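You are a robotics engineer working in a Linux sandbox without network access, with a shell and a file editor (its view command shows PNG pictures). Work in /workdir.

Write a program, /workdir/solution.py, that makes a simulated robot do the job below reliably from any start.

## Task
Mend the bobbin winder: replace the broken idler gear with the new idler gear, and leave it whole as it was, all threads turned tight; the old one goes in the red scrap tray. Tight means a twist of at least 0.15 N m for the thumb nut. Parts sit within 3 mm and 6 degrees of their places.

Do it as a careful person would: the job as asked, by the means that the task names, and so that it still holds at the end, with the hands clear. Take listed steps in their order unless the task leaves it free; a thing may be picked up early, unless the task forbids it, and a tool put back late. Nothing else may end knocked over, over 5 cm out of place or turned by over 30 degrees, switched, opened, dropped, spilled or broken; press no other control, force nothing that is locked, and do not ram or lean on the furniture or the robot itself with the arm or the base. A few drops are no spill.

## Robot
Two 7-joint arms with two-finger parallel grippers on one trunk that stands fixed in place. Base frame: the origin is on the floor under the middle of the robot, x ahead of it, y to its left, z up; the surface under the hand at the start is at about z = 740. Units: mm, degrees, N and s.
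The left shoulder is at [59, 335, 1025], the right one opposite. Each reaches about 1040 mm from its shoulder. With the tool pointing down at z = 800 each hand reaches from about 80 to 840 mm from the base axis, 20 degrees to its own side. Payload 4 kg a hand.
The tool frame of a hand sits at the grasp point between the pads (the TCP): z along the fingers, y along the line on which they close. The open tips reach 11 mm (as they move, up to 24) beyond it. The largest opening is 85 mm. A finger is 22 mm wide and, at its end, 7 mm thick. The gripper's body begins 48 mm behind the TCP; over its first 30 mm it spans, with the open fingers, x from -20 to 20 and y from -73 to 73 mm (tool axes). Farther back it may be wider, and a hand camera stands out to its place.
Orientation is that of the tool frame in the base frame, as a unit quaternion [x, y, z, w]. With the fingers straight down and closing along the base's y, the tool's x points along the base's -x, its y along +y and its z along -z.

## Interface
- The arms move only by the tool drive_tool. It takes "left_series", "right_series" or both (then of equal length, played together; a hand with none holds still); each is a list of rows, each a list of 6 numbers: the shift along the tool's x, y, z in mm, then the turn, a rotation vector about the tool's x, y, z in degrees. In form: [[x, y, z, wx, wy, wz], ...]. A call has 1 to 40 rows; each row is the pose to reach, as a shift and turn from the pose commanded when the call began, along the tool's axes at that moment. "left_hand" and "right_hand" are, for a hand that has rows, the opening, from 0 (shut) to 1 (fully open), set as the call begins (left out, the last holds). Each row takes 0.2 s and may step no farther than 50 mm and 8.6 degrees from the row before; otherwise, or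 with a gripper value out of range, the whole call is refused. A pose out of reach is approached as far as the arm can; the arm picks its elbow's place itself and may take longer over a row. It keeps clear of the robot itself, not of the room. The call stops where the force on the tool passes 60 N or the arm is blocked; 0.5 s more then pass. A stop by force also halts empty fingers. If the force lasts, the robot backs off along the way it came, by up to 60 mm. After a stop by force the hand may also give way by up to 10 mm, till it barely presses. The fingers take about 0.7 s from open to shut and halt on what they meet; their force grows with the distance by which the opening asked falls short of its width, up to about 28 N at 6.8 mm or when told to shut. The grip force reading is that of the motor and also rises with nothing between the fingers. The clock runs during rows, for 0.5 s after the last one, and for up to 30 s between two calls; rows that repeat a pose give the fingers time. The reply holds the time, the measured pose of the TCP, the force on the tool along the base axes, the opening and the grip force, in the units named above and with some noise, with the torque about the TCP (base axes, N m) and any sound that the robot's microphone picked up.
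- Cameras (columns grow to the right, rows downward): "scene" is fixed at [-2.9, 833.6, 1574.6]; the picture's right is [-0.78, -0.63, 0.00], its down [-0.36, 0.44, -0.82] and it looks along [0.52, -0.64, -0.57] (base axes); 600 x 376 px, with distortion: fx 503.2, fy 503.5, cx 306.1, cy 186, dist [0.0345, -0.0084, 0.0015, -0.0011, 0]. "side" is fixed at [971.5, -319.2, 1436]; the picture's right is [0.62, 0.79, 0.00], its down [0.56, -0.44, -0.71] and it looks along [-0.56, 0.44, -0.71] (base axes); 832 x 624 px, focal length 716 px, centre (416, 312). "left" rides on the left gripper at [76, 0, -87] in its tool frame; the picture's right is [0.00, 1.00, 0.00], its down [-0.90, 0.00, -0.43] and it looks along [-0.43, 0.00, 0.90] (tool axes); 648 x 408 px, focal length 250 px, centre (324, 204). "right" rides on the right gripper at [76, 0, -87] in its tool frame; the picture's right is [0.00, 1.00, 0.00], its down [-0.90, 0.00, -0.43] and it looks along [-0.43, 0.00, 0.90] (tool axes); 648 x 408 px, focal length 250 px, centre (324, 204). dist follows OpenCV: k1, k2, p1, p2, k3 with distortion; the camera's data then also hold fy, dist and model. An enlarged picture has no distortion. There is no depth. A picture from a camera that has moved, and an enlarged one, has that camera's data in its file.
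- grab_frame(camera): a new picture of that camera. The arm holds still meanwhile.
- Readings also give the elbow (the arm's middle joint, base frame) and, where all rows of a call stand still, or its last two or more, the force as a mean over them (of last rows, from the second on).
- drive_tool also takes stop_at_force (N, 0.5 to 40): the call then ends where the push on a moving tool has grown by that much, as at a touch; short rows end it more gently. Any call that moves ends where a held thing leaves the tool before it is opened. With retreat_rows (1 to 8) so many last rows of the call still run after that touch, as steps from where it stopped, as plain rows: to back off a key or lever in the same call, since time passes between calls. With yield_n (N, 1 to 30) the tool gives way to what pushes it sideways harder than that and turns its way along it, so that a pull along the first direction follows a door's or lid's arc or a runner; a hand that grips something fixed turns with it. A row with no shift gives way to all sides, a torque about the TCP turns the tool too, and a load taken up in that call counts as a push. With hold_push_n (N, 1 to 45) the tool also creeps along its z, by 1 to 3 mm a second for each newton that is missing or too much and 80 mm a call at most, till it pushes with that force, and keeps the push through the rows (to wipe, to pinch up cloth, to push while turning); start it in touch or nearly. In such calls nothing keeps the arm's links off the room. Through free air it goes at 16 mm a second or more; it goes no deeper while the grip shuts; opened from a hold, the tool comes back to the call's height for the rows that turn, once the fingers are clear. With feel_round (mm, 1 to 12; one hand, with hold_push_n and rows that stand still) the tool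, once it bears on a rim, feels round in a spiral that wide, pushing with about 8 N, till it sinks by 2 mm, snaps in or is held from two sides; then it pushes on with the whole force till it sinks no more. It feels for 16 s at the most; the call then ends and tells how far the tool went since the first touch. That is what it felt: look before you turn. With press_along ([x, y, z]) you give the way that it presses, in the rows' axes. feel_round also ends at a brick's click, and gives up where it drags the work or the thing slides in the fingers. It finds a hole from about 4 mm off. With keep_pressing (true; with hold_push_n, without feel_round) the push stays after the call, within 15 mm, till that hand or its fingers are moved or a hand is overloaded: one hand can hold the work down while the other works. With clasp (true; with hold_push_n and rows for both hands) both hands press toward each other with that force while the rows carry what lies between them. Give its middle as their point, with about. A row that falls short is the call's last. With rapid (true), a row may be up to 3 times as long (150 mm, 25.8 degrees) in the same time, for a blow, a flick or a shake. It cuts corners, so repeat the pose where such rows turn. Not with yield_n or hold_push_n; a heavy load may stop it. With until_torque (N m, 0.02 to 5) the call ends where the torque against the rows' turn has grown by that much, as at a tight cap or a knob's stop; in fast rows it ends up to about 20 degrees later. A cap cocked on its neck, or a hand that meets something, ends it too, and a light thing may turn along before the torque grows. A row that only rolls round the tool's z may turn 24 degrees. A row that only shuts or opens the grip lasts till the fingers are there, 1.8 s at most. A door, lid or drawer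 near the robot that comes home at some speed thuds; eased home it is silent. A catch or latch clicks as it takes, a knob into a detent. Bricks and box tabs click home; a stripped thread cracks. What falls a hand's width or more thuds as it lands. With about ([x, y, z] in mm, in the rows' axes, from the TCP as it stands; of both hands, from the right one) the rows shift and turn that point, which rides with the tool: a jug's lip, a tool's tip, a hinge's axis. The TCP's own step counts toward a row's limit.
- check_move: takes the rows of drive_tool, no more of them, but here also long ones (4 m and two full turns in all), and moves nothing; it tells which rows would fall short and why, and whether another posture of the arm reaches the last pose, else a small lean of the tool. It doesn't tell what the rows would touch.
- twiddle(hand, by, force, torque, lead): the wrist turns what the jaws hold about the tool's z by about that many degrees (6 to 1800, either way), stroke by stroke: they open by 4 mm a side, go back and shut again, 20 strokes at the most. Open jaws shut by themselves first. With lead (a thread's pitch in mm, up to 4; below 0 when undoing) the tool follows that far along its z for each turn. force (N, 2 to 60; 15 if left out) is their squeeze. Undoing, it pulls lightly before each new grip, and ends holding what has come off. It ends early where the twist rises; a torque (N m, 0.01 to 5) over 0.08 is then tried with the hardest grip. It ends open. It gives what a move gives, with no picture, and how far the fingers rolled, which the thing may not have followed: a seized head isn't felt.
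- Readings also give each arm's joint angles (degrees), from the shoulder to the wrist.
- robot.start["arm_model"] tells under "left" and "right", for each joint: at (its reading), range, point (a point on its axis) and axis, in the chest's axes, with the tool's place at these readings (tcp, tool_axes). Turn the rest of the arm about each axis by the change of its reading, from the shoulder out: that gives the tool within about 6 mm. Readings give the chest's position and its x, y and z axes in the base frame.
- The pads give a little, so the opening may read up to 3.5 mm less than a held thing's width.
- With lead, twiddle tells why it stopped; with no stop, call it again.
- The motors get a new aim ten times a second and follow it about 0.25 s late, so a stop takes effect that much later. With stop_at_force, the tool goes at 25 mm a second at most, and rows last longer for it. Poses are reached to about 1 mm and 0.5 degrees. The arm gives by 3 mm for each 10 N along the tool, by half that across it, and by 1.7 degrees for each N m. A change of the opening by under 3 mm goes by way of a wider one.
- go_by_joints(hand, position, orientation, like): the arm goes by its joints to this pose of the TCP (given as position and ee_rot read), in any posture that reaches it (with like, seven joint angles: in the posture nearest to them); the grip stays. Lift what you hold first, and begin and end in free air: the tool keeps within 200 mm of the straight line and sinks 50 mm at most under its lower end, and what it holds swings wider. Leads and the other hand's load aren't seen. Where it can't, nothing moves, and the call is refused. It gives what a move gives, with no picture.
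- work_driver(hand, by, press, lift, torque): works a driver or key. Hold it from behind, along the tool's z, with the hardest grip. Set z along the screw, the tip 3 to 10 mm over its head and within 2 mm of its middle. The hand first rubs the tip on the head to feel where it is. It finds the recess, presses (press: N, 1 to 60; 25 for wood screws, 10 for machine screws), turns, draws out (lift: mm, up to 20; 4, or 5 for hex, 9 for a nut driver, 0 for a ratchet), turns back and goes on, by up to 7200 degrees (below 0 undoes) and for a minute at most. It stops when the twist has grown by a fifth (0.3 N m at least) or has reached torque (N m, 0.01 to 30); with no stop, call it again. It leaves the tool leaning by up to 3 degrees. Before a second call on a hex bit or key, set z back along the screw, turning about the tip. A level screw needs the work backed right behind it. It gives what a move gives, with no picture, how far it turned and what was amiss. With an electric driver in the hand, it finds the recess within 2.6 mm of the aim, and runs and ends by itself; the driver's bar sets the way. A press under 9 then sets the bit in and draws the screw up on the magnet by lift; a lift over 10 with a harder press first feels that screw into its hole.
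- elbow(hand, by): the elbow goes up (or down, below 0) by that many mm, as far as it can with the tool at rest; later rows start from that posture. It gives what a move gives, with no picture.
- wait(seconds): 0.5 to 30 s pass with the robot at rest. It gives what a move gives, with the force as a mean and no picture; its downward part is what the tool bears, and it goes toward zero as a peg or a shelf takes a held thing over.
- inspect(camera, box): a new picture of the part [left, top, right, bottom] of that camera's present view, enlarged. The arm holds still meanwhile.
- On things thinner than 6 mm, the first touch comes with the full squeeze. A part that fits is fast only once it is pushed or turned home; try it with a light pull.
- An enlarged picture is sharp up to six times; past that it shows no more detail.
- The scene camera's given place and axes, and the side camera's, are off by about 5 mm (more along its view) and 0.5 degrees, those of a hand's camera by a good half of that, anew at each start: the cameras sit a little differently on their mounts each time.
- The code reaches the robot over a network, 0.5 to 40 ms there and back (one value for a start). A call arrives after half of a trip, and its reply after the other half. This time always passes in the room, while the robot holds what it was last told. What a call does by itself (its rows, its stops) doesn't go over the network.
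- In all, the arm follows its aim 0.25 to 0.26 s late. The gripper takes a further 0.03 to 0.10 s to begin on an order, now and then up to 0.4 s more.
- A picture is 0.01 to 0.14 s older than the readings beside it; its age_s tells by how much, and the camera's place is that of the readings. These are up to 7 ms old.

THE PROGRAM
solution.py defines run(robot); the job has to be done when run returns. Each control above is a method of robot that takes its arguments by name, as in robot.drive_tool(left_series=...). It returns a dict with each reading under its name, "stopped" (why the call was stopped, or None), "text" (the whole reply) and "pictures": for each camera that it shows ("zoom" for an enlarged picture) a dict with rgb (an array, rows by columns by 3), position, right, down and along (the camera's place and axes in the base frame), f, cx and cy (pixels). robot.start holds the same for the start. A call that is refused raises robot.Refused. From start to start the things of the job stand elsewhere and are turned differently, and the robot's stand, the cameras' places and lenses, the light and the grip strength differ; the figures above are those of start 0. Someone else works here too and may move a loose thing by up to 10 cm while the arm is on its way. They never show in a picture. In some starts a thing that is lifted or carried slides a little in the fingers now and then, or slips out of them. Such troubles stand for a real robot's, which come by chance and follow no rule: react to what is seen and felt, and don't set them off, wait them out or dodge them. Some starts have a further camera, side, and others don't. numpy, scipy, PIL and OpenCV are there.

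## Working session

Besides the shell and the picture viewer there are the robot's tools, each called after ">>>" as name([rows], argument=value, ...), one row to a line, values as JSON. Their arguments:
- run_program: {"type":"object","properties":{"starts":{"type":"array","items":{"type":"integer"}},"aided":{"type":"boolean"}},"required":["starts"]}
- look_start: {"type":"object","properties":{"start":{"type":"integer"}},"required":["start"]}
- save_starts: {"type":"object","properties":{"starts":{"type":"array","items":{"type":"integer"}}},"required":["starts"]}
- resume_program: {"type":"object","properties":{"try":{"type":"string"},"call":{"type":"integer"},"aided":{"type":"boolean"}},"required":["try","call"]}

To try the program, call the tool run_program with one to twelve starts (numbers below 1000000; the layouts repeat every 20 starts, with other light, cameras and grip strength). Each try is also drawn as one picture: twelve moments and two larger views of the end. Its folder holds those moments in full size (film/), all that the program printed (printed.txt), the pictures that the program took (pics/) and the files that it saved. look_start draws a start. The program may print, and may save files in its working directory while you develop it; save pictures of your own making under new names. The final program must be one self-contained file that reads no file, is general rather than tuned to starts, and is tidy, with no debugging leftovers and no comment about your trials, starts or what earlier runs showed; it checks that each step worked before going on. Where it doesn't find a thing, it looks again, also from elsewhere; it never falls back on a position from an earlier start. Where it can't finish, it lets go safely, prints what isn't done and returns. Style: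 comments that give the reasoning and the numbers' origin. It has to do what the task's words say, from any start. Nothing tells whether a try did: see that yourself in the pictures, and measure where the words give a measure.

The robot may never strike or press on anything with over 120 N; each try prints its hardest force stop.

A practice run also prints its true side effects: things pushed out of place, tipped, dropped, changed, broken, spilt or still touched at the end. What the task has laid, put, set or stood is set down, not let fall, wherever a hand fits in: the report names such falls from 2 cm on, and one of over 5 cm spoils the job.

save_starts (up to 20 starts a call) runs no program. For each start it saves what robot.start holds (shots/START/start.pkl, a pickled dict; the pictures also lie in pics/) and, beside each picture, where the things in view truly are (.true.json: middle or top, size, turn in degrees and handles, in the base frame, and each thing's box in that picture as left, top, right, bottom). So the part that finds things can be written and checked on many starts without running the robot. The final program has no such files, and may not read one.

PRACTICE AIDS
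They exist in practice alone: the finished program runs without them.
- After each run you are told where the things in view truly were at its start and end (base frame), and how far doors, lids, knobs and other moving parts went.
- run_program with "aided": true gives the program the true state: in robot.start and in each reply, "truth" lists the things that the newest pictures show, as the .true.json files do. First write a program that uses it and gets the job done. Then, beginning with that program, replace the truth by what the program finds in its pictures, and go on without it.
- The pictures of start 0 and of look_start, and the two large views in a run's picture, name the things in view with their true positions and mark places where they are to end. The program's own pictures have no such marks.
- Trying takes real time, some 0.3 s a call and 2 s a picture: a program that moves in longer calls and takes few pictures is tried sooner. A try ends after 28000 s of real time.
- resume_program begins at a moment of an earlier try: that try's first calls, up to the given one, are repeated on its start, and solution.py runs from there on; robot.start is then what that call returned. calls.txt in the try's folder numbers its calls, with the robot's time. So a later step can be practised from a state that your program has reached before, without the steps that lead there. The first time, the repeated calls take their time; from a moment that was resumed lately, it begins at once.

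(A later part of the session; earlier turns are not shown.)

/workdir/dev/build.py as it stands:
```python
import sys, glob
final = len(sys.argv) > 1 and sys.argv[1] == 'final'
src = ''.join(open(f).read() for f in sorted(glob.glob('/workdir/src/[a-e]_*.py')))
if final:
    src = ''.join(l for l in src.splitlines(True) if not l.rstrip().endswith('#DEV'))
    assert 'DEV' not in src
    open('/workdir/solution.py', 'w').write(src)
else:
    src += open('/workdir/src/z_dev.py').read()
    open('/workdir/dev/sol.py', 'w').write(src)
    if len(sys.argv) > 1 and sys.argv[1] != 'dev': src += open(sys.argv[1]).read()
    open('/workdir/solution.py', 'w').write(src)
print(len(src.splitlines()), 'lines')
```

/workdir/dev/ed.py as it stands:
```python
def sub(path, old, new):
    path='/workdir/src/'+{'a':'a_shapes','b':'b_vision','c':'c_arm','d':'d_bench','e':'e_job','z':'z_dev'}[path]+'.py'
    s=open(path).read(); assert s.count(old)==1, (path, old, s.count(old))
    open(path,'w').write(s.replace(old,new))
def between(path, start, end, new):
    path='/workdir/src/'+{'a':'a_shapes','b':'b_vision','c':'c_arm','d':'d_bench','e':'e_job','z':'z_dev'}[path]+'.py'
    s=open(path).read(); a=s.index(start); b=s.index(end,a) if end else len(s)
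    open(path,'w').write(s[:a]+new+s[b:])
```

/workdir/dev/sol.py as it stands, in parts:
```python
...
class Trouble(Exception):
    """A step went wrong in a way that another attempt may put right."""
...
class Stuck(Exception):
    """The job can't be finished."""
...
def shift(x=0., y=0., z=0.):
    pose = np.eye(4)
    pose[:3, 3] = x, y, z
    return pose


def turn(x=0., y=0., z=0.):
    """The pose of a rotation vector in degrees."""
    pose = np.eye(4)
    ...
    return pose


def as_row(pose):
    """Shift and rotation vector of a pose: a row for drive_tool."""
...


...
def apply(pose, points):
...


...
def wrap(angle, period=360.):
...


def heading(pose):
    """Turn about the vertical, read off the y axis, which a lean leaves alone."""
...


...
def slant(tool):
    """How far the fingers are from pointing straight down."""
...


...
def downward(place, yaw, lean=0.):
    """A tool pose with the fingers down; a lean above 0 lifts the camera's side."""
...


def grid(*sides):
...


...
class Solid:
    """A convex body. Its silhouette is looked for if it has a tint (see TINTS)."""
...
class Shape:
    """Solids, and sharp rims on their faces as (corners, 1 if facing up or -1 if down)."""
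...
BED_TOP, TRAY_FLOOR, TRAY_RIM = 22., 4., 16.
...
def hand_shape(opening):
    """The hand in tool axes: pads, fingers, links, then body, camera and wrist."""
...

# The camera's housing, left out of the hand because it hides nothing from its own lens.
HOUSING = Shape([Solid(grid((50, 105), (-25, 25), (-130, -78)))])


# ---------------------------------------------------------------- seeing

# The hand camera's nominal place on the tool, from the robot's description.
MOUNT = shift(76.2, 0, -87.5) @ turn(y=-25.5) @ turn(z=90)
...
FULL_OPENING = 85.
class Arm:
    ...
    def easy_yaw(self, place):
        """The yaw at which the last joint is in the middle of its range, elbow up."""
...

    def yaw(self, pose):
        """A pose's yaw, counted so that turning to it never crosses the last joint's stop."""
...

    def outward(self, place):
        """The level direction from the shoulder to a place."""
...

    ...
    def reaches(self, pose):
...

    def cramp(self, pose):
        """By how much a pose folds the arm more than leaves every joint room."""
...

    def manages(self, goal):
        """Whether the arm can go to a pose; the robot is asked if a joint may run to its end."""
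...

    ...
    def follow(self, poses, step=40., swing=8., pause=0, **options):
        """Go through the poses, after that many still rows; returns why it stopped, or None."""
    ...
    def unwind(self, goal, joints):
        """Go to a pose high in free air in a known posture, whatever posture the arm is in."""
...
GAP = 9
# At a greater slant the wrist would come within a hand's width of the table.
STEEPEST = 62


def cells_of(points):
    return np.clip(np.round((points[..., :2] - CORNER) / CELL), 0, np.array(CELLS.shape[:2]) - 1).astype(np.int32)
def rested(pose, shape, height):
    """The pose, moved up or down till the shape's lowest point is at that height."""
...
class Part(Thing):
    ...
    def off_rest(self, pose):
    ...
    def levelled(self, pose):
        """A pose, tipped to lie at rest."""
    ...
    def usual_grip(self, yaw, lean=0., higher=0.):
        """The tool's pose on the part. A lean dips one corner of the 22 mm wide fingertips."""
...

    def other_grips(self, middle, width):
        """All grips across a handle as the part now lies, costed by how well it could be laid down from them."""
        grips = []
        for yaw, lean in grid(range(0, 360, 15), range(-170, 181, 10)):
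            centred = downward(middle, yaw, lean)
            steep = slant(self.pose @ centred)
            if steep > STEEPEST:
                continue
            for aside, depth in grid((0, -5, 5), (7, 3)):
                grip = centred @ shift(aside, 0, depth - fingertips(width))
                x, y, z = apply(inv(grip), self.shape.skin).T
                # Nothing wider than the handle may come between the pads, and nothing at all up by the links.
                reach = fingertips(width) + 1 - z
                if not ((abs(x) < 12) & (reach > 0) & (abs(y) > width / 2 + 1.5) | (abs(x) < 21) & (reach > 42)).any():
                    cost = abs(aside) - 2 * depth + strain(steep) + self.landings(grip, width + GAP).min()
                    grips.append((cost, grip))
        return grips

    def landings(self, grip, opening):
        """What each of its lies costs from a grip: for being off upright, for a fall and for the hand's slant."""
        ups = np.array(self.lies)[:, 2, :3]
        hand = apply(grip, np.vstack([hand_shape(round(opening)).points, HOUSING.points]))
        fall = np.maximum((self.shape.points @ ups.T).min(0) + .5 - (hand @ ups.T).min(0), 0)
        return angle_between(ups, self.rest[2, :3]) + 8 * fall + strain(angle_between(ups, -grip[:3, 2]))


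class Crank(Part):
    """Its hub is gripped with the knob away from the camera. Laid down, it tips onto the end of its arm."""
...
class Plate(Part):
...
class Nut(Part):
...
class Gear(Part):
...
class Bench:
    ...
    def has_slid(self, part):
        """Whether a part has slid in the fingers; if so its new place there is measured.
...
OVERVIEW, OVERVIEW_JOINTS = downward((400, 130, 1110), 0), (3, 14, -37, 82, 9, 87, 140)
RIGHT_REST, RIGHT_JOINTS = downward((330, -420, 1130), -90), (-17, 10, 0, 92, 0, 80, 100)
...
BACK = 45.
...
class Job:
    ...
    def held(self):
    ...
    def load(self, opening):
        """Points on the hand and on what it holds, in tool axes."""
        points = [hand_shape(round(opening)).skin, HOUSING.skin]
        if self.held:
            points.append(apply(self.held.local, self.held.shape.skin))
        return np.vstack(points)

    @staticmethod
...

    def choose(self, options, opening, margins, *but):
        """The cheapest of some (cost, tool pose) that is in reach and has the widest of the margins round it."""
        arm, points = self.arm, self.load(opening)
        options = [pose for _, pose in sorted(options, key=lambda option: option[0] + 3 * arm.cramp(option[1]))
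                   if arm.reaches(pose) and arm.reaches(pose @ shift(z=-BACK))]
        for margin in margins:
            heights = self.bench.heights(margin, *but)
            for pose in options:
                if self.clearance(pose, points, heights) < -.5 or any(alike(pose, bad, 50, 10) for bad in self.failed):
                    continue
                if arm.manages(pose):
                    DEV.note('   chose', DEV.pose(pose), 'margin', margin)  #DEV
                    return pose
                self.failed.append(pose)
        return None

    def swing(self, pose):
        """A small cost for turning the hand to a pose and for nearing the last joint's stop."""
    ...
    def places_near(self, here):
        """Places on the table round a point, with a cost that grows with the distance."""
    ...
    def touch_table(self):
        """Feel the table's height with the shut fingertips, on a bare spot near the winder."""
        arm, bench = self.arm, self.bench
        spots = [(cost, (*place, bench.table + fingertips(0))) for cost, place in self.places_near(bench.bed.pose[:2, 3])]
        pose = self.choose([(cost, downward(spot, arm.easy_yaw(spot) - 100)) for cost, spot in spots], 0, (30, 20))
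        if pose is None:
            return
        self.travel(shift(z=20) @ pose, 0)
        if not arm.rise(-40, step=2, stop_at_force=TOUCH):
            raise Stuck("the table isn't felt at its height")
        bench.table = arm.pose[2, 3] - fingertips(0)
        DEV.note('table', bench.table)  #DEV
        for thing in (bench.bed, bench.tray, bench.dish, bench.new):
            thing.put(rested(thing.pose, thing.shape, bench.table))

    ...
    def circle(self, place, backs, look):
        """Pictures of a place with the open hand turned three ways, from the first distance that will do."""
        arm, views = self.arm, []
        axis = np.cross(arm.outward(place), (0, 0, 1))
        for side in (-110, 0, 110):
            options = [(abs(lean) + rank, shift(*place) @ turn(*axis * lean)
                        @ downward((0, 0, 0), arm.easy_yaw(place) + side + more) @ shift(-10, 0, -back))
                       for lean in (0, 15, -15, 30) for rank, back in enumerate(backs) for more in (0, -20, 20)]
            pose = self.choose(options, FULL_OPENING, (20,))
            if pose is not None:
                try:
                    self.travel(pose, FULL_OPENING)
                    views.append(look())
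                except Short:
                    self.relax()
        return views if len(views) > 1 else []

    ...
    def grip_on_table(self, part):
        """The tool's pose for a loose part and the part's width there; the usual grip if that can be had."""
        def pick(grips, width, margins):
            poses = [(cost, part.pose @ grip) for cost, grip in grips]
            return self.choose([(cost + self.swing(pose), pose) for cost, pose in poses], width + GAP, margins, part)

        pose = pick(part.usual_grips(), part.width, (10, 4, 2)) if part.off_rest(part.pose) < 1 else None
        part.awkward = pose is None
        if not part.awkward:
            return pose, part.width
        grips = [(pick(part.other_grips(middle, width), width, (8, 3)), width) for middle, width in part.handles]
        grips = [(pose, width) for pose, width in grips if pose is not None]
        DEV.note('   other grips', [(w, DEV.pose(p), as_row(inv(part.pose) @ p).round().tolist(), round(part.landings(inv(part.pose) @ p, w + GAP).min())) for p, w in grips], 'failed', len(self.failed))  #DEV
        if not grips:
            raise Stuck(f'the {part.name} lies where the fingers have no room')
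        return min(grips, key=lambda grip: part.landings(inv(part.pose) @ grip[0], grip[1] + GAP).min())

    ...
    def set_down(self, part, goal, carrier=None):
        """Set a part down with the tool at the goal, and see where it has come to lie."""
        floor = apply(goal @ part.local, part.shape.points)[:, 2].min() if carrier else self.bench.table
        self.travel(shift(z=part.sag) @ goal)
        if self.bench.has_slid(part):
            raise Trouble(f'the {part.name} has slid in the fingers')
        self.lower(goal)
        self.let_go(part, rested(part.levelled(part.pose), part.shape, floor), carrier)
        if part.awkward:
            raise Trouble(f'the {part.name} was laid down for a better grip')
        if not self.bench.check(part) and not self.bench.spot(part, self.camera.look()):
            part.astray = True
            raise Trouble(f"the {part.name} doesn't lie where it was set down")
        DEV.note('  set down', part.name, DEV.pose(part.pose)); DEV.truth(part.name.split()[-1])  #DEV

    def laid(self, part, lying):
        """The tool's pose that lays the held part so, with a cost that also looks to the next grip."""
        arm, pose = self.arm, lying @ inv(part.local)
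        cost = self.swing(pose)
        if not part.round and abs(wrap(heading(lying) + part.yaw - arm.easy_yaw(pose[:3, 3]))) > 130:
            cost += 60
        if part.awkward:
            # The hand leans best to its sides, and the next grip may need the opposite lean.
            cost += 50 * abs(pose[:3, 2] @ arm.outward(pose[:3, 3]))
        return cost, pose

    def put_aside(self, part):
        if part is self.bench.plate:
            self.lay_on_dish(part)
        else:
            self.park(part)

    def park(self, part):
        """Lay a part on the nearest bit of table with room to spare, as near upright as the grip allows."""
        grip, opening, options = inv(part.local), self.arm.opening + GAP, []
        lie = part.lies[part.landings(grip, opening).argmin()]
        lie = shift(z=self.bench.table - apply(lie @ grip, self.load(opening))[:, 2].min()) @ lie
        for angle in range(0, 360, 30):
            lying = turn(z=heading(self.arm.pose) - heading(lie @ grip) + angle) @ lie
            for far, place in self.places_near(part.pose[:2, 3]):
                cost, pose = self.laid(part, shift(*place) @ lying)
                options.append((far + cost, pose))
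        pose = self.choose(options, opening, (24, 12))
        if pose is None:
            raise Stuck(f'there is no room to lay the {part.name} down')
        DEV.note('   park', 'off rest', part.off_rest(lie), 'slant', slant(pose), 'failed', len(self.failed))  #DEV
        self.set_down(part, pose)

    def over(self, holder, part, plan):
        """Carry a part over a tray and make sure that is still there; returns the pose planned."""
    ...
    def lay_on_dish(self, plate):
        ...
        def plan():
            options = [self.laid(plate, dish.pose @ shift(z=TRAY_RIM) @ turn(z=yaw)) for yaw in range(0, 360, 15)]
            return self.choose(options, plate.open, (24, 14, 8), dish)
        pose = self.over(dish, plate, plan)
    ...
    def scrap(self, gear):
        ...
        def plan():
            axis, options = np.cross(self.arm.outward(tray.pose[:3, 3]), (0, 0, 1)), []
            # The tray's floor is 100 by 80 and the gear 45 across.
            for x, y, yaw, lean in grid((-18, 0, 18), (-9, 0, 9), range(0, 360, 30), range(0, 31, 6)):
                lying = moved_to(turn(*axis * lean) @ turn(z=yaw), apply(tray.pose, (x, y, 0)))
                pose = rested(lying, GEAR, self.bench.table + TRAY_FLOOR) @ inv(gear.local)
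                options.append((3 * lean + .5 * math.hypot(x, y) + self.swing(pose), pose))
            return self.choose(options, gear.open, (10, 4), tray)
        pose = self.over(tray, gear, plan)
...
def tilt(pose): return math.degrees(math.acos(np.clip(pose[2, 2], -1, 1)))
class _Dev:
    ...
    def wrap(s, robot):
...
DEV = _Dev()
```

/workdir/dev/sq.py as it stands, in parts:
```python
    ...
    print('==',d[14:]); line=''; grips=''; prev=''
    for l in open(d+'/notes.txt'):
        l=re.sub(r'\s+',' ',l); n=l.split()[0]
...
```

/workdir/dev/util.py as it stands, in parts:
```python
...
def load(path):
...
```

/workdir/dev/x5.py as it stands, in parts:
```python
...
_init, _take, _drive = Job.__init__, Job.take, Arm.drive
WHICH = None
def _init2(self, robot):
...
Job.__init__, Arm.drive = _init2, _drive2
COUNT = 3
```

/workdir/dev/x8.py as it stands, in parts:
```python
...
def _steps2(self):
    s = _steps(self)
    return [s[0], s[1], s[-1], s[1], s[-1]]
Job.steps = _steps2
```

```bash
cd /workdir; cat > dev/x9.py <<'E'


def run(robot):
    robot = DEV.wrap(robot)
    job = Job(robot); arm = job.arm
    job.right.unwind(RIGHT_REST, RIGHT_JOINTS); arm.unwind(OVERVIEW, OVERVIEW_JOINTS)
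    for x, y in ((330, 50), (380, 250), (450, 100), (550, 300), (560, 0), (450, -150), (620, 150)):
        place = np.array([x, y, 755.])
        arm.unwind(OVERVIEW, OVERVIEW_JOINTS)
        arm.follow([downward((x, y, 1000), arm.easy_yaw(place))], step=45, swing=20, rapid=True)
        for lean in (45, -55):
            row = ''
            for off in range(-180, 180, 20):
                pose = downward(place, arm.easy_yaw(place) + off, lean)
                row += ('Y' if arm.manages(pose) else '.') if arm.reaches(pose) else ('y' if arm.manages(pose) else '_')
            print((x, y), lean, row)
E
python3 dev/build.py dev/x9.py; grep -n "missed" -B7 -A1 runs/020_start16[024]/notes.txt | grep -E "take|truth|TROUBLE" | sed -E "s/\('bobbin winder bed'[^)]*\),//; s/runs.020_start//; s/notes.txt//" | cut -c1-150
```

```text
1812 lines
160/-411-286 541.0   take crank (499.1 218.4 751.6 | -102.5 t90.8) awkward
160/-412-286 541.0       truth [ ('crank', [423.0, 189.0, 750.0], -14.0, 90, [737.0, 763.0])]
160/:415:291 546.8 TROUBLE the fingers missed the crank
160/-416-291 546.8       truth [('crank', [424.0, 204.0, 750.0], 5.0, 90, [737.0, 763.0])]
162/-406-268 528.4   take crank (278.0 72.2 751.1 | -172.7 t90.5) awkward
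162/-407-268 528.4       truth [ ('crank', [302.0, 144.0, 750.0], 100.0, 90, [737.0, 763.0])]
162/:410:273 534.9 TROUBLE the fingers missed the crank
162/-411-273 534.9       truth [('crank', [302.0, 144.0, 750.0], 100.0, 90, [737.0, 763.0])]
162/-697-454 933.4   take crank (339.8 227.8 750.7 | -83.7 t84.2) awkward
162/-698-454 933.4       truth [ ('crank', [322.0, 244.0, 750.0], -170.0, 90, [737.0, 763.0])]
162/:701:456 937.3 TROUBLE the fingers missed the crank
162/-702-456 937.3       truth [('crank', [323.0, 239.0, 750.0], -164.0, 90, [737.0, 763.0])]
164/-73-55 82.8   take crank (386.1 245.2 751.8 | -146.7 t91.0) awkward
164/-74-55 82.8       truth [ ('crank', [338.0, 291.0, 750.0], 141.0, 90, [737.0, 763.0])]
164/:77:57 86.9 TROUBLE the fingers missed the crank
164/-78-57 86.9       truth [('crank', [338.0, 291.0, 750.0], 141.0, 90, [737.0, 763.0])]
```

>>> run_program(starts=[160], aided=true)

```text
start 160: the program ran to its end; ended at 61 s after 268 calls; force stops 0; side effects: none; picture: runs/021_start160/film.png
truly, at the start (base frame, mm): bobbin winder bed middle [549.0, 115.0, 773.0], turned -105.0 degrees; drive gear middle [558.0, 149.0, 784.0], turned -105.0 degrees; spindle gear middle [537.0, 74.0, 787.0], turned -105.0 degrees; idler gear middle [410.0, 50.0, 751.0], turned -7.0 degrees; bridge plate middle [549.0, 116.0, 790.0], turned -105.0 degrees; thumb nut middle [569.0, 189.0, 802.0], turned -105.0 degrees; thumb nut middle [529.0, 43.0, 802.0], turned -105.0 degrees; crank middle [542.0, 153.0, 820.0], turned -105.0 degrees; broken idler gear middle [545.0, 103.0, 773.0], turned -105.0 degrees; red scrap tray top [585.0, -157.0, 744.0], turned 100.0 degrees; scrap tray middle [585.0, -157.0, 748.0], turned -80.0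 degrees; spares dish middle [533.0, 362.0, 748.0], turned -101.0 degrees; bobbin winder leaflet middle [782.0, 143.0, 873.0], turned -86.0 degrees
truly, at the end (base frame, mm): bobbin winder bed middle [549.0, 115.0, 773.0], turned -105.0 degrees; drive gear middle [558.0, 149.0, 784.0], turned -105.0 degrees; spindle gear middle [537.0, 74.0, 787.0], turned -105.0 degrees; idler gear middle [410.0, 50.0, 751.0], turned -7.0 degrees; bridge plate middle [549.0, 116.0, 790.0], turned -105.0 degrees; thumb nut middle [569.0, 189.0, 802.0], turned -105.0 degrees; thumb nut middle [529.0, 43.0, 802.0], turned -105.0 degrees; crank middle [542.0, 153.0, 820.0], turned -105.0 degrees; broken idler gear middle [545.0, 103.0, 773.0], turned -105.0 degrees; red scrap tray top [585.0, -157.0, 744.0], turned 100.0 degrees; bobbin winder leaflet middle [782.0, 143.0, 873.0], turned -86.0 degrees; spares dish middle [533.0, 362.0, 748.0], turned -101.0 degrees; scrap tray middle [585.0, -157.0, 748.0], turned -80.0 degrees
(330, 50) 45 yyYYYYYYy___YYYYYy
(330, 50) -55 ___YYYYYYYYYYYYYYy
(380, 250) 45 yyYYYYYY____.YYYYy
(380, 250) -55 ___YYYYYYYYYYYYYY_
(450, 100) 45 yyYYYYYYYyyYYYYYYy
(450, 100) -55 __YYYYYYY_yYYYYYYy
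(550, 300) 45 yyYYYYYYYYYYYYYYYy
(550, 300) -55 yyYYYYYY____YYYYYy
(560, 0) 45 ____yYYYYYYYYYYY__
(560, 0) -55 yyYYYYy_______YYYy
(450, -150) 45 ____yYYYYYYYYYYy__
(450, -150) -55 yyYYYY________..Yy
(620, 150) 45 ____YYYYYYYYYYYY__
(620, 150) -55 yyYYYYy_______YYYy
```

```bash
cd /workdir; cat > /tmp/p1.py <<'E'
import sys; sys.path.insert(0,'/workdir/dev')
from ed import *
sub('a','''# The camera's housing, left out of the hand because it hides nothing from its own lens.
HOUSING = Shape([Solid(grid((50, 105), (-25, 25), (-130, -78)))])
''','''# The camera's housing, left out of the hand because it hides nothing from its own lens.
HOUSING = Shape([Solid(grid((50, 105), (-25, 25), (-130, -78)))])


def hand_points(opening):
    return np.vstack([hand_shape(round(opening)).skin, HOUSING.skin])
''')
sub('d','''    def other_grips(self, middle, width):
        """All grips across a handle as the part now lies, costed by how well it could be laid down from them."""''',
'''    def other_grips(self, lie, middle, width):
        """All grips across a handle of the part lying so, costed by how well it could be laid down from them."""''')
sub('d','steep = slant(self.pose @ centred)','steep = slant(lie @ centred)')
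sub('d','''    def landings(self, grip, opening):''','''    def next_grip(self, lie):
        """The tool's pose and the width for the best grip, once the part has been let go so on a bare table."""
        # From within 40 degrees each of the parts falls to rest.
        if self.off_rest(lie) < 40:
            floor = apply(lie, self.shape.points)[:, 2].min()
            return rested(self.levelled(lie), self.shape, floor) @ self.usual_grip(self.yaw), self.width
        grips = sorted(((cost, lie @ grip, width) for middle, width in self.handles
                        for cost, grip in self.other_grips(lie, middle, width)), key=lambda option: option[0])
        floor = apply(lie, self.shape.points)[:, 2].min()
        return next((pose, width) for _, pose, width in grips if apply(pose, hand_points(width + GAP))[:, 2].min() > floor)

    def landings(self, grip, opening):''')
sub('e','''        points = [hand_shape(round(opening)).skin, HOUSING.skin]
        if self.held:
            points.append(apply(self.held.local, self.held.shape.skin))
        return np.vstack(points)
''','''        points = [hand_points(opening)]
        if self.held:
            points.append(apply(self.held.local, self.held.shape.skin))
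        return np.vstack(points)
''')
sub('e','''    def choose(self, options, opening, margins, *but):
        """The cheapest of some (cost, tool pose) that is in reach and has the widest of the margins round it."""
        arm, points = self.arm, self.load(opening)
''','''    def choose(self, options, points, margins, *but):
        """The cheapest of some (cost, tool pose) in reach, with the widest of the margins round points on the tool."""
        arm = self.arm
''')
sub('e','''for cost, spot in spots], 0, (30, 20))''','''for cost, spot in spots],
                           hand_points(0), (30, 20))''')
sub('e','self.choose(options, FULL_OPENING, (20,))','self.choose(options, hand_points(FULL_OPENING), (20,))')
sub('e','''            poses = [(cost, part.pose @ grip) for cost, grip in grips]
            return self.choose([(cost + self.swing(pose), pose) for cost, pose in poses], width + GAP, margins, part)
''','''            options = [(cost + self.swing(part.pose @ grip), part.pose @ grip) for cost, grip in grips]
            return self.choose(options, hand_points(width + GAP), margins, part)
''')
sub('e','part.other_grips(middle, width), width, (8, 3)), width) for middle, width in part.handles]','''part.other_grips(part.pose, middle, width), width, (8, 3)), width)
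                 for middle, width in part.handles]''')
sub('e','self.choose(options, plate.open, (24, 14, 8), dish)','self.choose(options, self.load(plate.open), (24, 14, 8), dish)')
sub('e','self.choose(options, gear.open, (10, 4), tray)','self.choose(options, self.load(gear.open), (10, 4), tray)')
between('e','    def laid(self, part, lying):','    def put_aside(','''    def laid(self, pose, then):
        """An option for laying a part down with the tool at a pose; its cost looks to the next grip's pose too."""
        arm = self.arm
        easy = (arm.reaches(then) and arm.reaches(then @ shift(z=-BACK)) and not arm.cramp(then)
                and abs(arm.yaw(then) - arm.easy_yaw(then[:3, 3])) < 130)
        # The hand leans best to its sides; toward or from the shoulder its wrist may have to flip.
        radial = sum(abs(way[:3, 2] @ arm.outward(way[:3, 3])) for way in (pose, then) if slant(way) > 35)
        return self.swing(pose) + 100 * (not easy) + 30 * radial, pose

''')
between('e','''        grip, opening, options = inv(part.local)''','''        if pose is None:
            raise Stuck(f'there is no room''','''        grip, opening, options = inv(part.local), self.arm.opening + GAP, []
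        points = self.load(opening)
        lie = part.lies[part.landings(grip, opening).argmin()]
        lie = shift(z=self.bench.table - apply(lie @ grip, points)[:, 2].min()) @ lie
        # An upright round part can be taken again from any side; else the next grip needs room too.
        then, width = (lie @ grip, part.width) if part.round and part.off_rest(lie) < 40 else part.next_grip(lie)
        step = inv(lie @ grip) @ then
        for angle in range(0, 360, 30):
            turned = turn(z=heading(self.arm.pose) - heading(lie @ grip) + angle) @ lie @ grip
            for far, place in self.places_near(part.pose[:2, 3]):
                cost, pose = self.laid(shift(*place) @ turned, shift(*place) @ turned @ step)
                options.append((far + cost, pose))
        later = apply(step, hand_points(width + GAP))
        pose = self.choose(options, np.vstack([points, later[apply(lie @ grip, later)[:, 2] > self.bench.table]]), (24, 12))
''')
sub('e','''            options = [self.laid(plate, dish.pose @ shift(z=TRAY_RIM) @ turn(z=yaw)) for yaw in range(0, 360, 15)]
''','''            lies = [dish.pose @ shift(z=TRAY_RIM) @ turn(z=yaw) for yaw in range(0, 360, 15)]
            options = [self.laid(lie @ inv(plate.local), lie @ plate.usual_grip(plate.yaw)) for lie in lies]
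''')
sub('e','''        if self.bench.has_slid(part):
            raise Trouble(f'the {part.name} has slid in the fingers')
''','''        if not part.awkward and self.bench.has_slid(part):
            raise Trouble(f'the {part.name} has slid in the fingers')
''')
E
python3 /tmp/p1.py; python3 dev/build.py; cat > dev/t16.py <<'E'
from util import *
for part in (Crank(), Nut('n','dark',np.eye(4)), Gear('g','pale',.4), Plate()):
    for lie in list(part.stable)+[turn(y=-90)]:
        t=time.time(); pose,w=part.next_grip(lie); g=inv(lie)@pose; L=part.landings(g,w+GAP); l2=part.lies[L.argmin()]
        print(part.name,round(tilt(lie)),'w',w,'slant',round(slant(pose)),as_row(g).round(),'cost',L.min().round(),'off',round(part.off_rest(l2)),'slant',round(slant(l2@g)),'%.1fs'%(time.time()-t))
E
python3 dev/t16.py
```

```text
1817 lines
crank 32 w 22 slant 32 [  0.   0.  29. 127. 127.  -0.] cost 8.0 off 0 slant 32 0.0s
crank 90 w 16 slant 40 [-16. -36.  53. 163.  -0.  76.] cost 27.0 off 0 slant 57 0.2s
crank 90 w 16 slant 40 [  16.  -36.   53.   -0. -130.   -0.] cost 27.0 off 0 slant 57 0.2s
crank 152 w 22 slant 40 [ 10.   0.  -7.   0. -30.  -0.] cost 122.0 off 90 slant 60 0.2s
crank 152 w 22 slant 55 [-13.  -0.  -6.  -0.  50.  -0.] cost 116.0 off 90 slant 40 0.2s
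crank 90 w 16 slant 40 [  16.  -36.   53.   -0. -130.   -0.] cost 27.0 off 0 slant 57 0.2s
n 0 w 23 slant 0 [  0.   0.  25. 127. 127.  -0.] cost 0.0 off 0 slant 0 0.0s
n 90 w 23 slant 40 [  0.  16.  22.  98. -98.  45.] cost 23.0 off 10 slant 40 0.2s
n 180 w 23 slant 60 [-15.   0.  -6.   0.  60.   0.] cost 93.0 off 80 slant 40 0.3s
n 90 w 23 slant 40 [  16.    0.   22.   -0. -130.   -0.] cost 23.0 off 10 slant 40 0.2s
g 0 w 22 slant 0 [   0.   -0.   35. -180.    0.    0.] cost 0.0 off 0 slant 0 0.0s
g 90 w 44 slant 30 [  0.  13.  12.  91.  91. -52.] cost 33.0 off 20 slant 40 0.3s
g 131 w 44 slant 41 [  0.  15.   5.  69. -69.  69.] cost 60.0 off 30 slant 60 0.4s
g 180 w 44 slant 60 [ -3.  12.  -2.  39.  51. -68.] cost 91.0 off 70 slant 50 0.4s
g 90 w 44 slant 30 [  13.   -0.   12. -156.    0.   90.] cost 33.0 off 20 slant 40 0.3s
bridge plate 0 w 26 slant 0 [   0.   -0.   16. -180.    0.    0.] cost 7.0 off 7 slant 7 0.0sTraceback (most recent call last):
  File "/workdir/dev/t16.py", line 4, in <module>
    t=time.time(); pose,w=part.next_grip(lie); g=inv(lie)@pose; L=part.landings(g,w+GAP); l2=part.lies[L.argmin()]
                          ~~~~~~~~~~~~~~^^^^^
  File "/workdir/dev/sol.py", line 795, in next_grip
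    return next((pose, width) for _, pose, width in grips if apply(pose, hand_points(width + GAP))[:, 2].min() > floor)
StopIteration
```

```bash
cd /workdir; cat > /tmp/p1.py <<'E'
import sys; sys.path.insert(0,'/workdir/dev')
from ed import *
between('d','''        # From within 40 degrees each of the parts''','''    def landings(''','''        floor = apply(lie, self.shape.points)[:, 2].min()
        if self.off_rest(lie) > RIGHTS_ITSELF:
            grips = [(cost, lie @ grip, width) for middle, width in self.handles
                     for cost, grip in self.other_grips(lie, middle, width)]
            for _, pose, width in sorted(grips, key=lambda option: option[0]):
                if apply(pose, hand_points(width + GAP))[:, 2].min() > floor:
                    return pose, width
        return rested(self.levelled(lie), self.shape, floor) @ self.usual_grip(self.yaw), self.width

''')
sub('d','''STEEPEST = 62
''','''STEEPEST = 62
# Let go within this angle of its rest, a part's middle is still over its base, and it falls upright.
RIGHTS_ITSELF = 35
''')
sub('e','''        then, width = (lie @ grip, part.width) if part.round and part.off_rest(lie) < 40 else part.next_grip(lie)
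''','''        anyhow = part.round and part.off_rest(lie) < RIGHTS_ITSELF
        then, width = (lie @ grip, part.width) if anyhow else part.next_grip(lie)
''')
E
python3 /tmp/p1.py; sed -i 's/return \[s\[0\], s\[1\], s\[-1\], s\[1\], s\[-1\]\]/return [s[0], s[1], s[-1], s[1]]/' dev/x8.py; python3 dev/build.py dev/x8.py; python3 dev/t16.py | tail -3
```

```text
1857 lines
bridge plate 0 w 26 slant 0 [   0.   -0.   16. -180.    0.    0.] cost 7.0 off 7 slant 7 0.0s
bridge plate 90 w 26 slant 0 [ 0.  3.  0. 90. -0. -0.] cost 1108.0 off 7 slant 90 0.2s
bridge plate 90 w 26 slant 40 [  13.    0.   15.   -0. -130.   -0.] cost 22.0 off 7 slant 43 0.2s
```

>>> run_program(starts=[161,162,163,164], aided=true)

```text
start 161: the program ran to its end; ended at 359 s after 194 calls; force stops 0; side effects: none; picture: runs/022_start161/film.png
truly, at the start (base frame, mm): bobbin winder bed middle [464.0, 72.0, 773.0], turned -61.0 degrees; drive gear middle [447.0, 103.0, 784.0], turned -61.0 degrees; spindle gear middle [484.0, 34.0, 787.0], turned -61.0 degrees; idler gear middle [308.0, 207.0, 751.0], turned -27.0 degrees; bridge plate middle [463.0, 73.0, 790.0], turned -61.0 degrees; thumb nut middle [427.0, 139.0, 802.0], turned -61.0 degrees; thumb nut middle [500.0, 6.0, 802.0], turned -61.0 degrees; crank middle [432.0, 95.0, 820.0], turned -61.0 degrees; broken idler gear middle [470.0, 60.0, 773.0], turned -61.0 degrees; red scrap tray top [488.0, -193.0, 744.0], turned 81.0 degrees; scrap tray middle [488.0, -193.0, 748.0], turned -99.0 degrees; bobbin winder leaflet middle [693.0, 112.0, 873.0], turned -90.0 degrees; spares dish middle [410.0, 311.0, 748.0], turned -101.0 degrees
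truly, at the end (base frame, mm): bobbin winder bed middle [464.0, 72.0, 773.0], turned -61.0 degrees; drive gear middle [446.0, 102.0, 784.0], turned -61.0 degrees; spindle gear middle [484.0, 34.0, 787.0], turned -61.0 degrees; idler gear middle [308.0, 207.0, 751.0], turned -27.0 degrees; bridge plate middle [463.0, 73.0, 790.0], turned -61.0 degrees; thumb nut middle [427.0, 139.0, 802.0], turned -61.0 degrees; thumb nut middle [500.0, 6.0, 802.0], turned -61.0 degrees; crank middle [349.0, 13.0, 757.0], turned -57.0 degrees; broken idler gear middle [470.0, 60.0, 773.0], turned -61.0 degrees; red scrap tray top [488.0, -193.0, 744.0], turned 81.0 degrees; scrap tray middle [488.0, -193.0, 748.0], turned -99.0 degrees; bobbin winder leaflet middle [693.0, 112.0, 873.0], turned -90.0 degrees
the crank has left the fingers; going on from there
the crank has left the fingers; going on from there
the crank was laid down for a better grip; going on from there
the crank has left the fingers; going on from there
the crank was laid down for a better grip; going on from there
The bobbin winder is mended.

start 162: the program ran to its end; ended at 415 s after 217 calls; force stops 0; side effects: none; picture: runs/022_start162/film.png
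truly, at the start (base frame, mm): bobbin winder bed middle [388.0, 82.0, 773.0], turned -108.0 degrees; drive gear middle [399.0, 115.0, 784.0], turned -108.0 degrees; spindle gear middle [375.0, 41.0, 787.0], turned -108.0 degrees; idler gear middle [358.0, 296.0, 751.0], turned 100.0 degrees; bridge plate middle [389.0, 83.0, 790.0], turned -108.0 degrees; thumb nut middle [413.0, 155.0, 802.0], turned -108.0 degrees; thumb nut middle [365.0, 10.0, 802.0], turned -108.0 degrees; crank middle [384.0, 120.0, 820.0], turned -108.0 degrees; broken idler gear middle [384.0, 69.0, 773.0], turned -108.0 degrees; red scrap tray top [534.0, -111.0, 744.0], turned 96.0 degrees; scrap tray middle [534.0, -111.0, 748.0], turned -84.0 degrees; spares dish middle [472.0, 371.0, 748.0], turned -103.0 degrees; bobbin winder leaflet middle [719.0, 152.0, 873.0], turned -94.0 degrees
truly, at the end (base frame, mm): bobbin winder bed middle [388.0, 82.0, 773.0], turned -108.0 degrees; drive gear middle [399.0, 115.0, 784.0], turned -108.0 degrees; spindle gear middle [375.0, 41.0, 787.0], turned -108.0 degrees; idler gear middle [358.0, 296.0, 751.0], turned 100.0 degrees; bridge plate middle [389.0, 83.0, 790.0], turned -108.0 degrees; thumb nut middle [412.0, 155.0, 802.0], turned -108.0 degrees; thumb nut middle [365.0, 10.0, 802.0], turned -108.0 degrees; crank middle [518.0, 146.0, 757.0], turned 163.0 degrees; broken idler gear middle [384.0, 69.0, 773.0], turned -108.0 degrees; red scrap tray top [534.0, -111.0, 744.0], turned 96.0 degrees; bobbin winder leaflet middle [719.0, 152.0, 873.0], turned -94.0 degrees; spares dish middle [472.0, 371.0, 748.0], turned -103.0 degrees; scrap tray middle [534.0, -111.0, 748.0], turned -84.0 degrees
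the crank has left the fingers; going on from there
the crank was laid down for a better grip; going on from there
the crank has left the fingers; going on from there
the crank was laid down for a better grip; going on from there
the crank has left the fingers; going on from there
the crank was laid down for a better grip; going on from there
The bobbin winder is mended.

start 163: the program ran to its end; ended at 557 s after 282 calls; force stops 0; side effects: none; picture: runs/022_start163/film.png
truly, at the start (base frame, mm): bobbin winder bed middle [466.0, 69.0, 773.0], turned -97.0 degrees; drive gear middle [470.0, 103.0, 784.0], turned -97.0 degrees; spindle gear middle [460.0, 26.0, 787.0], turned -97.0 degrees; idler gear middle [508.0, 242.0, 751.0], turned 124.0 degrees; bridge plate middle [466.0, 70.0, 790.0], turned -97.0 degrees; thumb nut middle [475.0, 145.0, 802.0], turned -97.0 degrees; thumb nut middle [457.0, -6.0, 802.0], turned -97.0 degrees; crank middle [454.0, 105.0, 820.0], turned -97.0 degrees; broken idler gear middle [464.0, 56.0, 773.0], turned -97.0 degrees; red scrap tray top [420.0, -96.0, 744.0], turned -2.0 degrees; scrap tray middle [420.0, -96.0, 748.0], turned 178.0 degrees; spares dish middle [387.0, 311.0, 748.0], turned -92.0 degrees; bobbin winder leaflet middle [703.0, 57.0, 873.0], turned -81.0 degrees
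truly, at the end (base frame, mm): bobbin winder bed middle [466.0, 69.0, 773.0], turned -97.0 degrees; drive gear middle [470.0, 104.0, 784.0], turned -96.0 degrees; spindle gear middle [460.0, 26.0, 787.0], turned -97.0 degrees; idler gear middle [508.0, 242.0, 751.0], turned 124.0 degrees; bridge plate middle [466.0, 70.0, 790.0], turned -97.0 degrees; thumb nut middle [475.0, 145.0, 802.0], turned -97.0 degrees; thumb nut middle [457.0, -6.0, 802.0], turned -97.0 degrees; crank middle [513.0, 334.0, 757.0], turned 145.0 degrees; broken idler gear middle [464.0, 56.0, 773.0], turned -97.0 degrees; red scrap tray top [420.0, -96.0, 744.0], turned -2.0 degrees; spares dish middle [387.0, 311.0, 748.0], turned -92.0 degrees; bobbin winder leaflet middle [703.0, 57.0, 873.0], turned -81.0 degrees
the crank has left the fingers; going on from there
the crank was laid down for a better grip; going on from there
the crank was laid down for a better grip; going on from there
the crank has left the fingers; going on from there
the crank has left the fingers; going on from there
the crank was laid down for a better grip; going on from there
the crank was laid down for a better grip; going on from there
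the crank was laid down for a better grip; going on from there
The bobbin winder is mended.

start 164: the program ran to its end; ended at 479 s after 263 calls; force stops 0; side effects: none; picture: runs/022_start164/film.png
truly, at the start (base frame, mm): bobbin winder bed middle [350.0, 113.0, 773.0], turned -142.0 degrees; drive gear middle [378.0, 135.0, 784.0], turned -142.0 degrees; spindle gear middle [316.0, 87.0, 787.0], turned -142.0 degrees; idler gear middle [498.0, 288.0, 751.0], turned 85.0 degrees; bridge plate middle [351.0, 114.0, 790.0], turned -142.0 degrees; thumb nut middle [411.0, 160.0, 802.0], turned -142.0 degrees; thumb nut middle [291.0, 67.0, 802.0], turned -142.0 degrees; crank middle [368.0, 148.0, 820.0], turned -142.0 degrees; broken idler gear middle [340.0, 105.0, 773.0], turned -142.0 degrees; red scrap tray top [495.0, -71.0, 744.0], turned 101.0 degrees; scrap tray middle [495.0, -71.0, 748.0], turned -79.0 degrees; bobbin winder leaflet middle [680.0, 180.0, 873.0], turned -95.0 degrees; spares dish middle [420.0, 419.0, 748.0], turned -97.0 degrees
truly, at the end (base frame, mm): bobbin winder bed middle [350.0, 113.0, 773.0], turned -142.0 degrees; drive gear middle [378.0, 135.0, 784.0], turned -142.0 degrees; spindle gear middle [316.0, 87.0, 787.0], turned -142.0 degrees; idler gear middle [498.0, 288.0, 751.0], turned 85.0 degrees; bridge plate middle [351.0, 114.0, 790.0], turned -142.0 degrees; thumb nut middle [411.0, 160.0, 802.0], turned -142.0 degrees; thumb nut middle [291.0, 67.0, 802.0], turned -142.0 degrees; crank middle [383.0, 271.0, 757.0], turned 176.0 degrees; broken idler gear middle [340.0, 105.0, 773.0], turned -142.0 degrees; red scrap tray top [495.0, -71.0, 744.0], turned 101.0 degrees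; spares dish middle [420.0, 419.0, 748.0], turned -97.0 degrees; bobbin winder leaflet middle [680.0, 180.0, 873.0], turned -95.0 degrees; scrap tray middle [495.0, -71.0, 748.0], turned -79.0 degrees
the crank has left the fingers; going on from there
the crank was laid down for a better grip; going on from there
the hand fell short of its goal (None); going on from there
the crank has left the fingers; going on from there
the crank was laid down for a better grip; going on from there
the crank was laid down for a better grip; going on from there
the crank has left the fingers; going on from there
The bobbin winder is mended.
```

```bash
cd /workdir; python3 dev/sq.py 022_start164 | cut -c1-170; sed -e "s/^WHICH = None/WHICH = ['take off the first nut', 'take off the second nut', 'take off the bridge plate', 'put the broken gear in the tray', 'fit the new gear', 'put the bridge plate back', 'put the first nut back', 'put the second nut back']/; s/^COUNT = 3/COUNT = 4/" dev/x5.py > dev/x10.py; python3 dev/build.py dev/x10.py
```

```text
== 022_start164
 STEP  find the things 
 STEP  take off the crank 
 | usual o22.1 | park off0 s32 f0 INJ -> has left the fingers
 [52] T1(0.6, 30) true['32'] | w22 s4 [2 8 26 94 -122 25] c1 w16 s4 [2 -28 55 94 -122 25] c1 o21.6 | park off0 s8 f0 low0.47 -> for a better grip
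 [78] T2(0.67, 31) true['32'] -> of its goal (None)
 | usual o22.0 | park off0 s15 f2 low-0.45
 STEP  put the crank back 
 | usual o22.2 INJ -> has left the fingers
 [122] T3(0.73, 90) true['90'] | w22 s4 [-17 0 6 -0 90 0] c90 w16 s4 [-17 -36 40 -0 90 0] c90 o22.0 | park off90 s0 f0 low-0.0 -> for a better grip
 [149] T4(0.1, 32) true['90'] [175] T5(0.54, 91) true['90'] | w16 s41 [-19 -36 50 163 -0 76] c32 o16.8 | park off8 s54 f0 low0.07 -> for a better grip
 [205] T6(0.62, 32) true['32'] | usual o21.9 low0.04
 STEP  take off the crank 
 | usual o22.2 | park off0 s32 f0 INJ -> has left the fingers
 [250] T7(0.69, 32) true['32'] | usual o22.1 | park off0 s16 f0 low0.03
1852 lines
```

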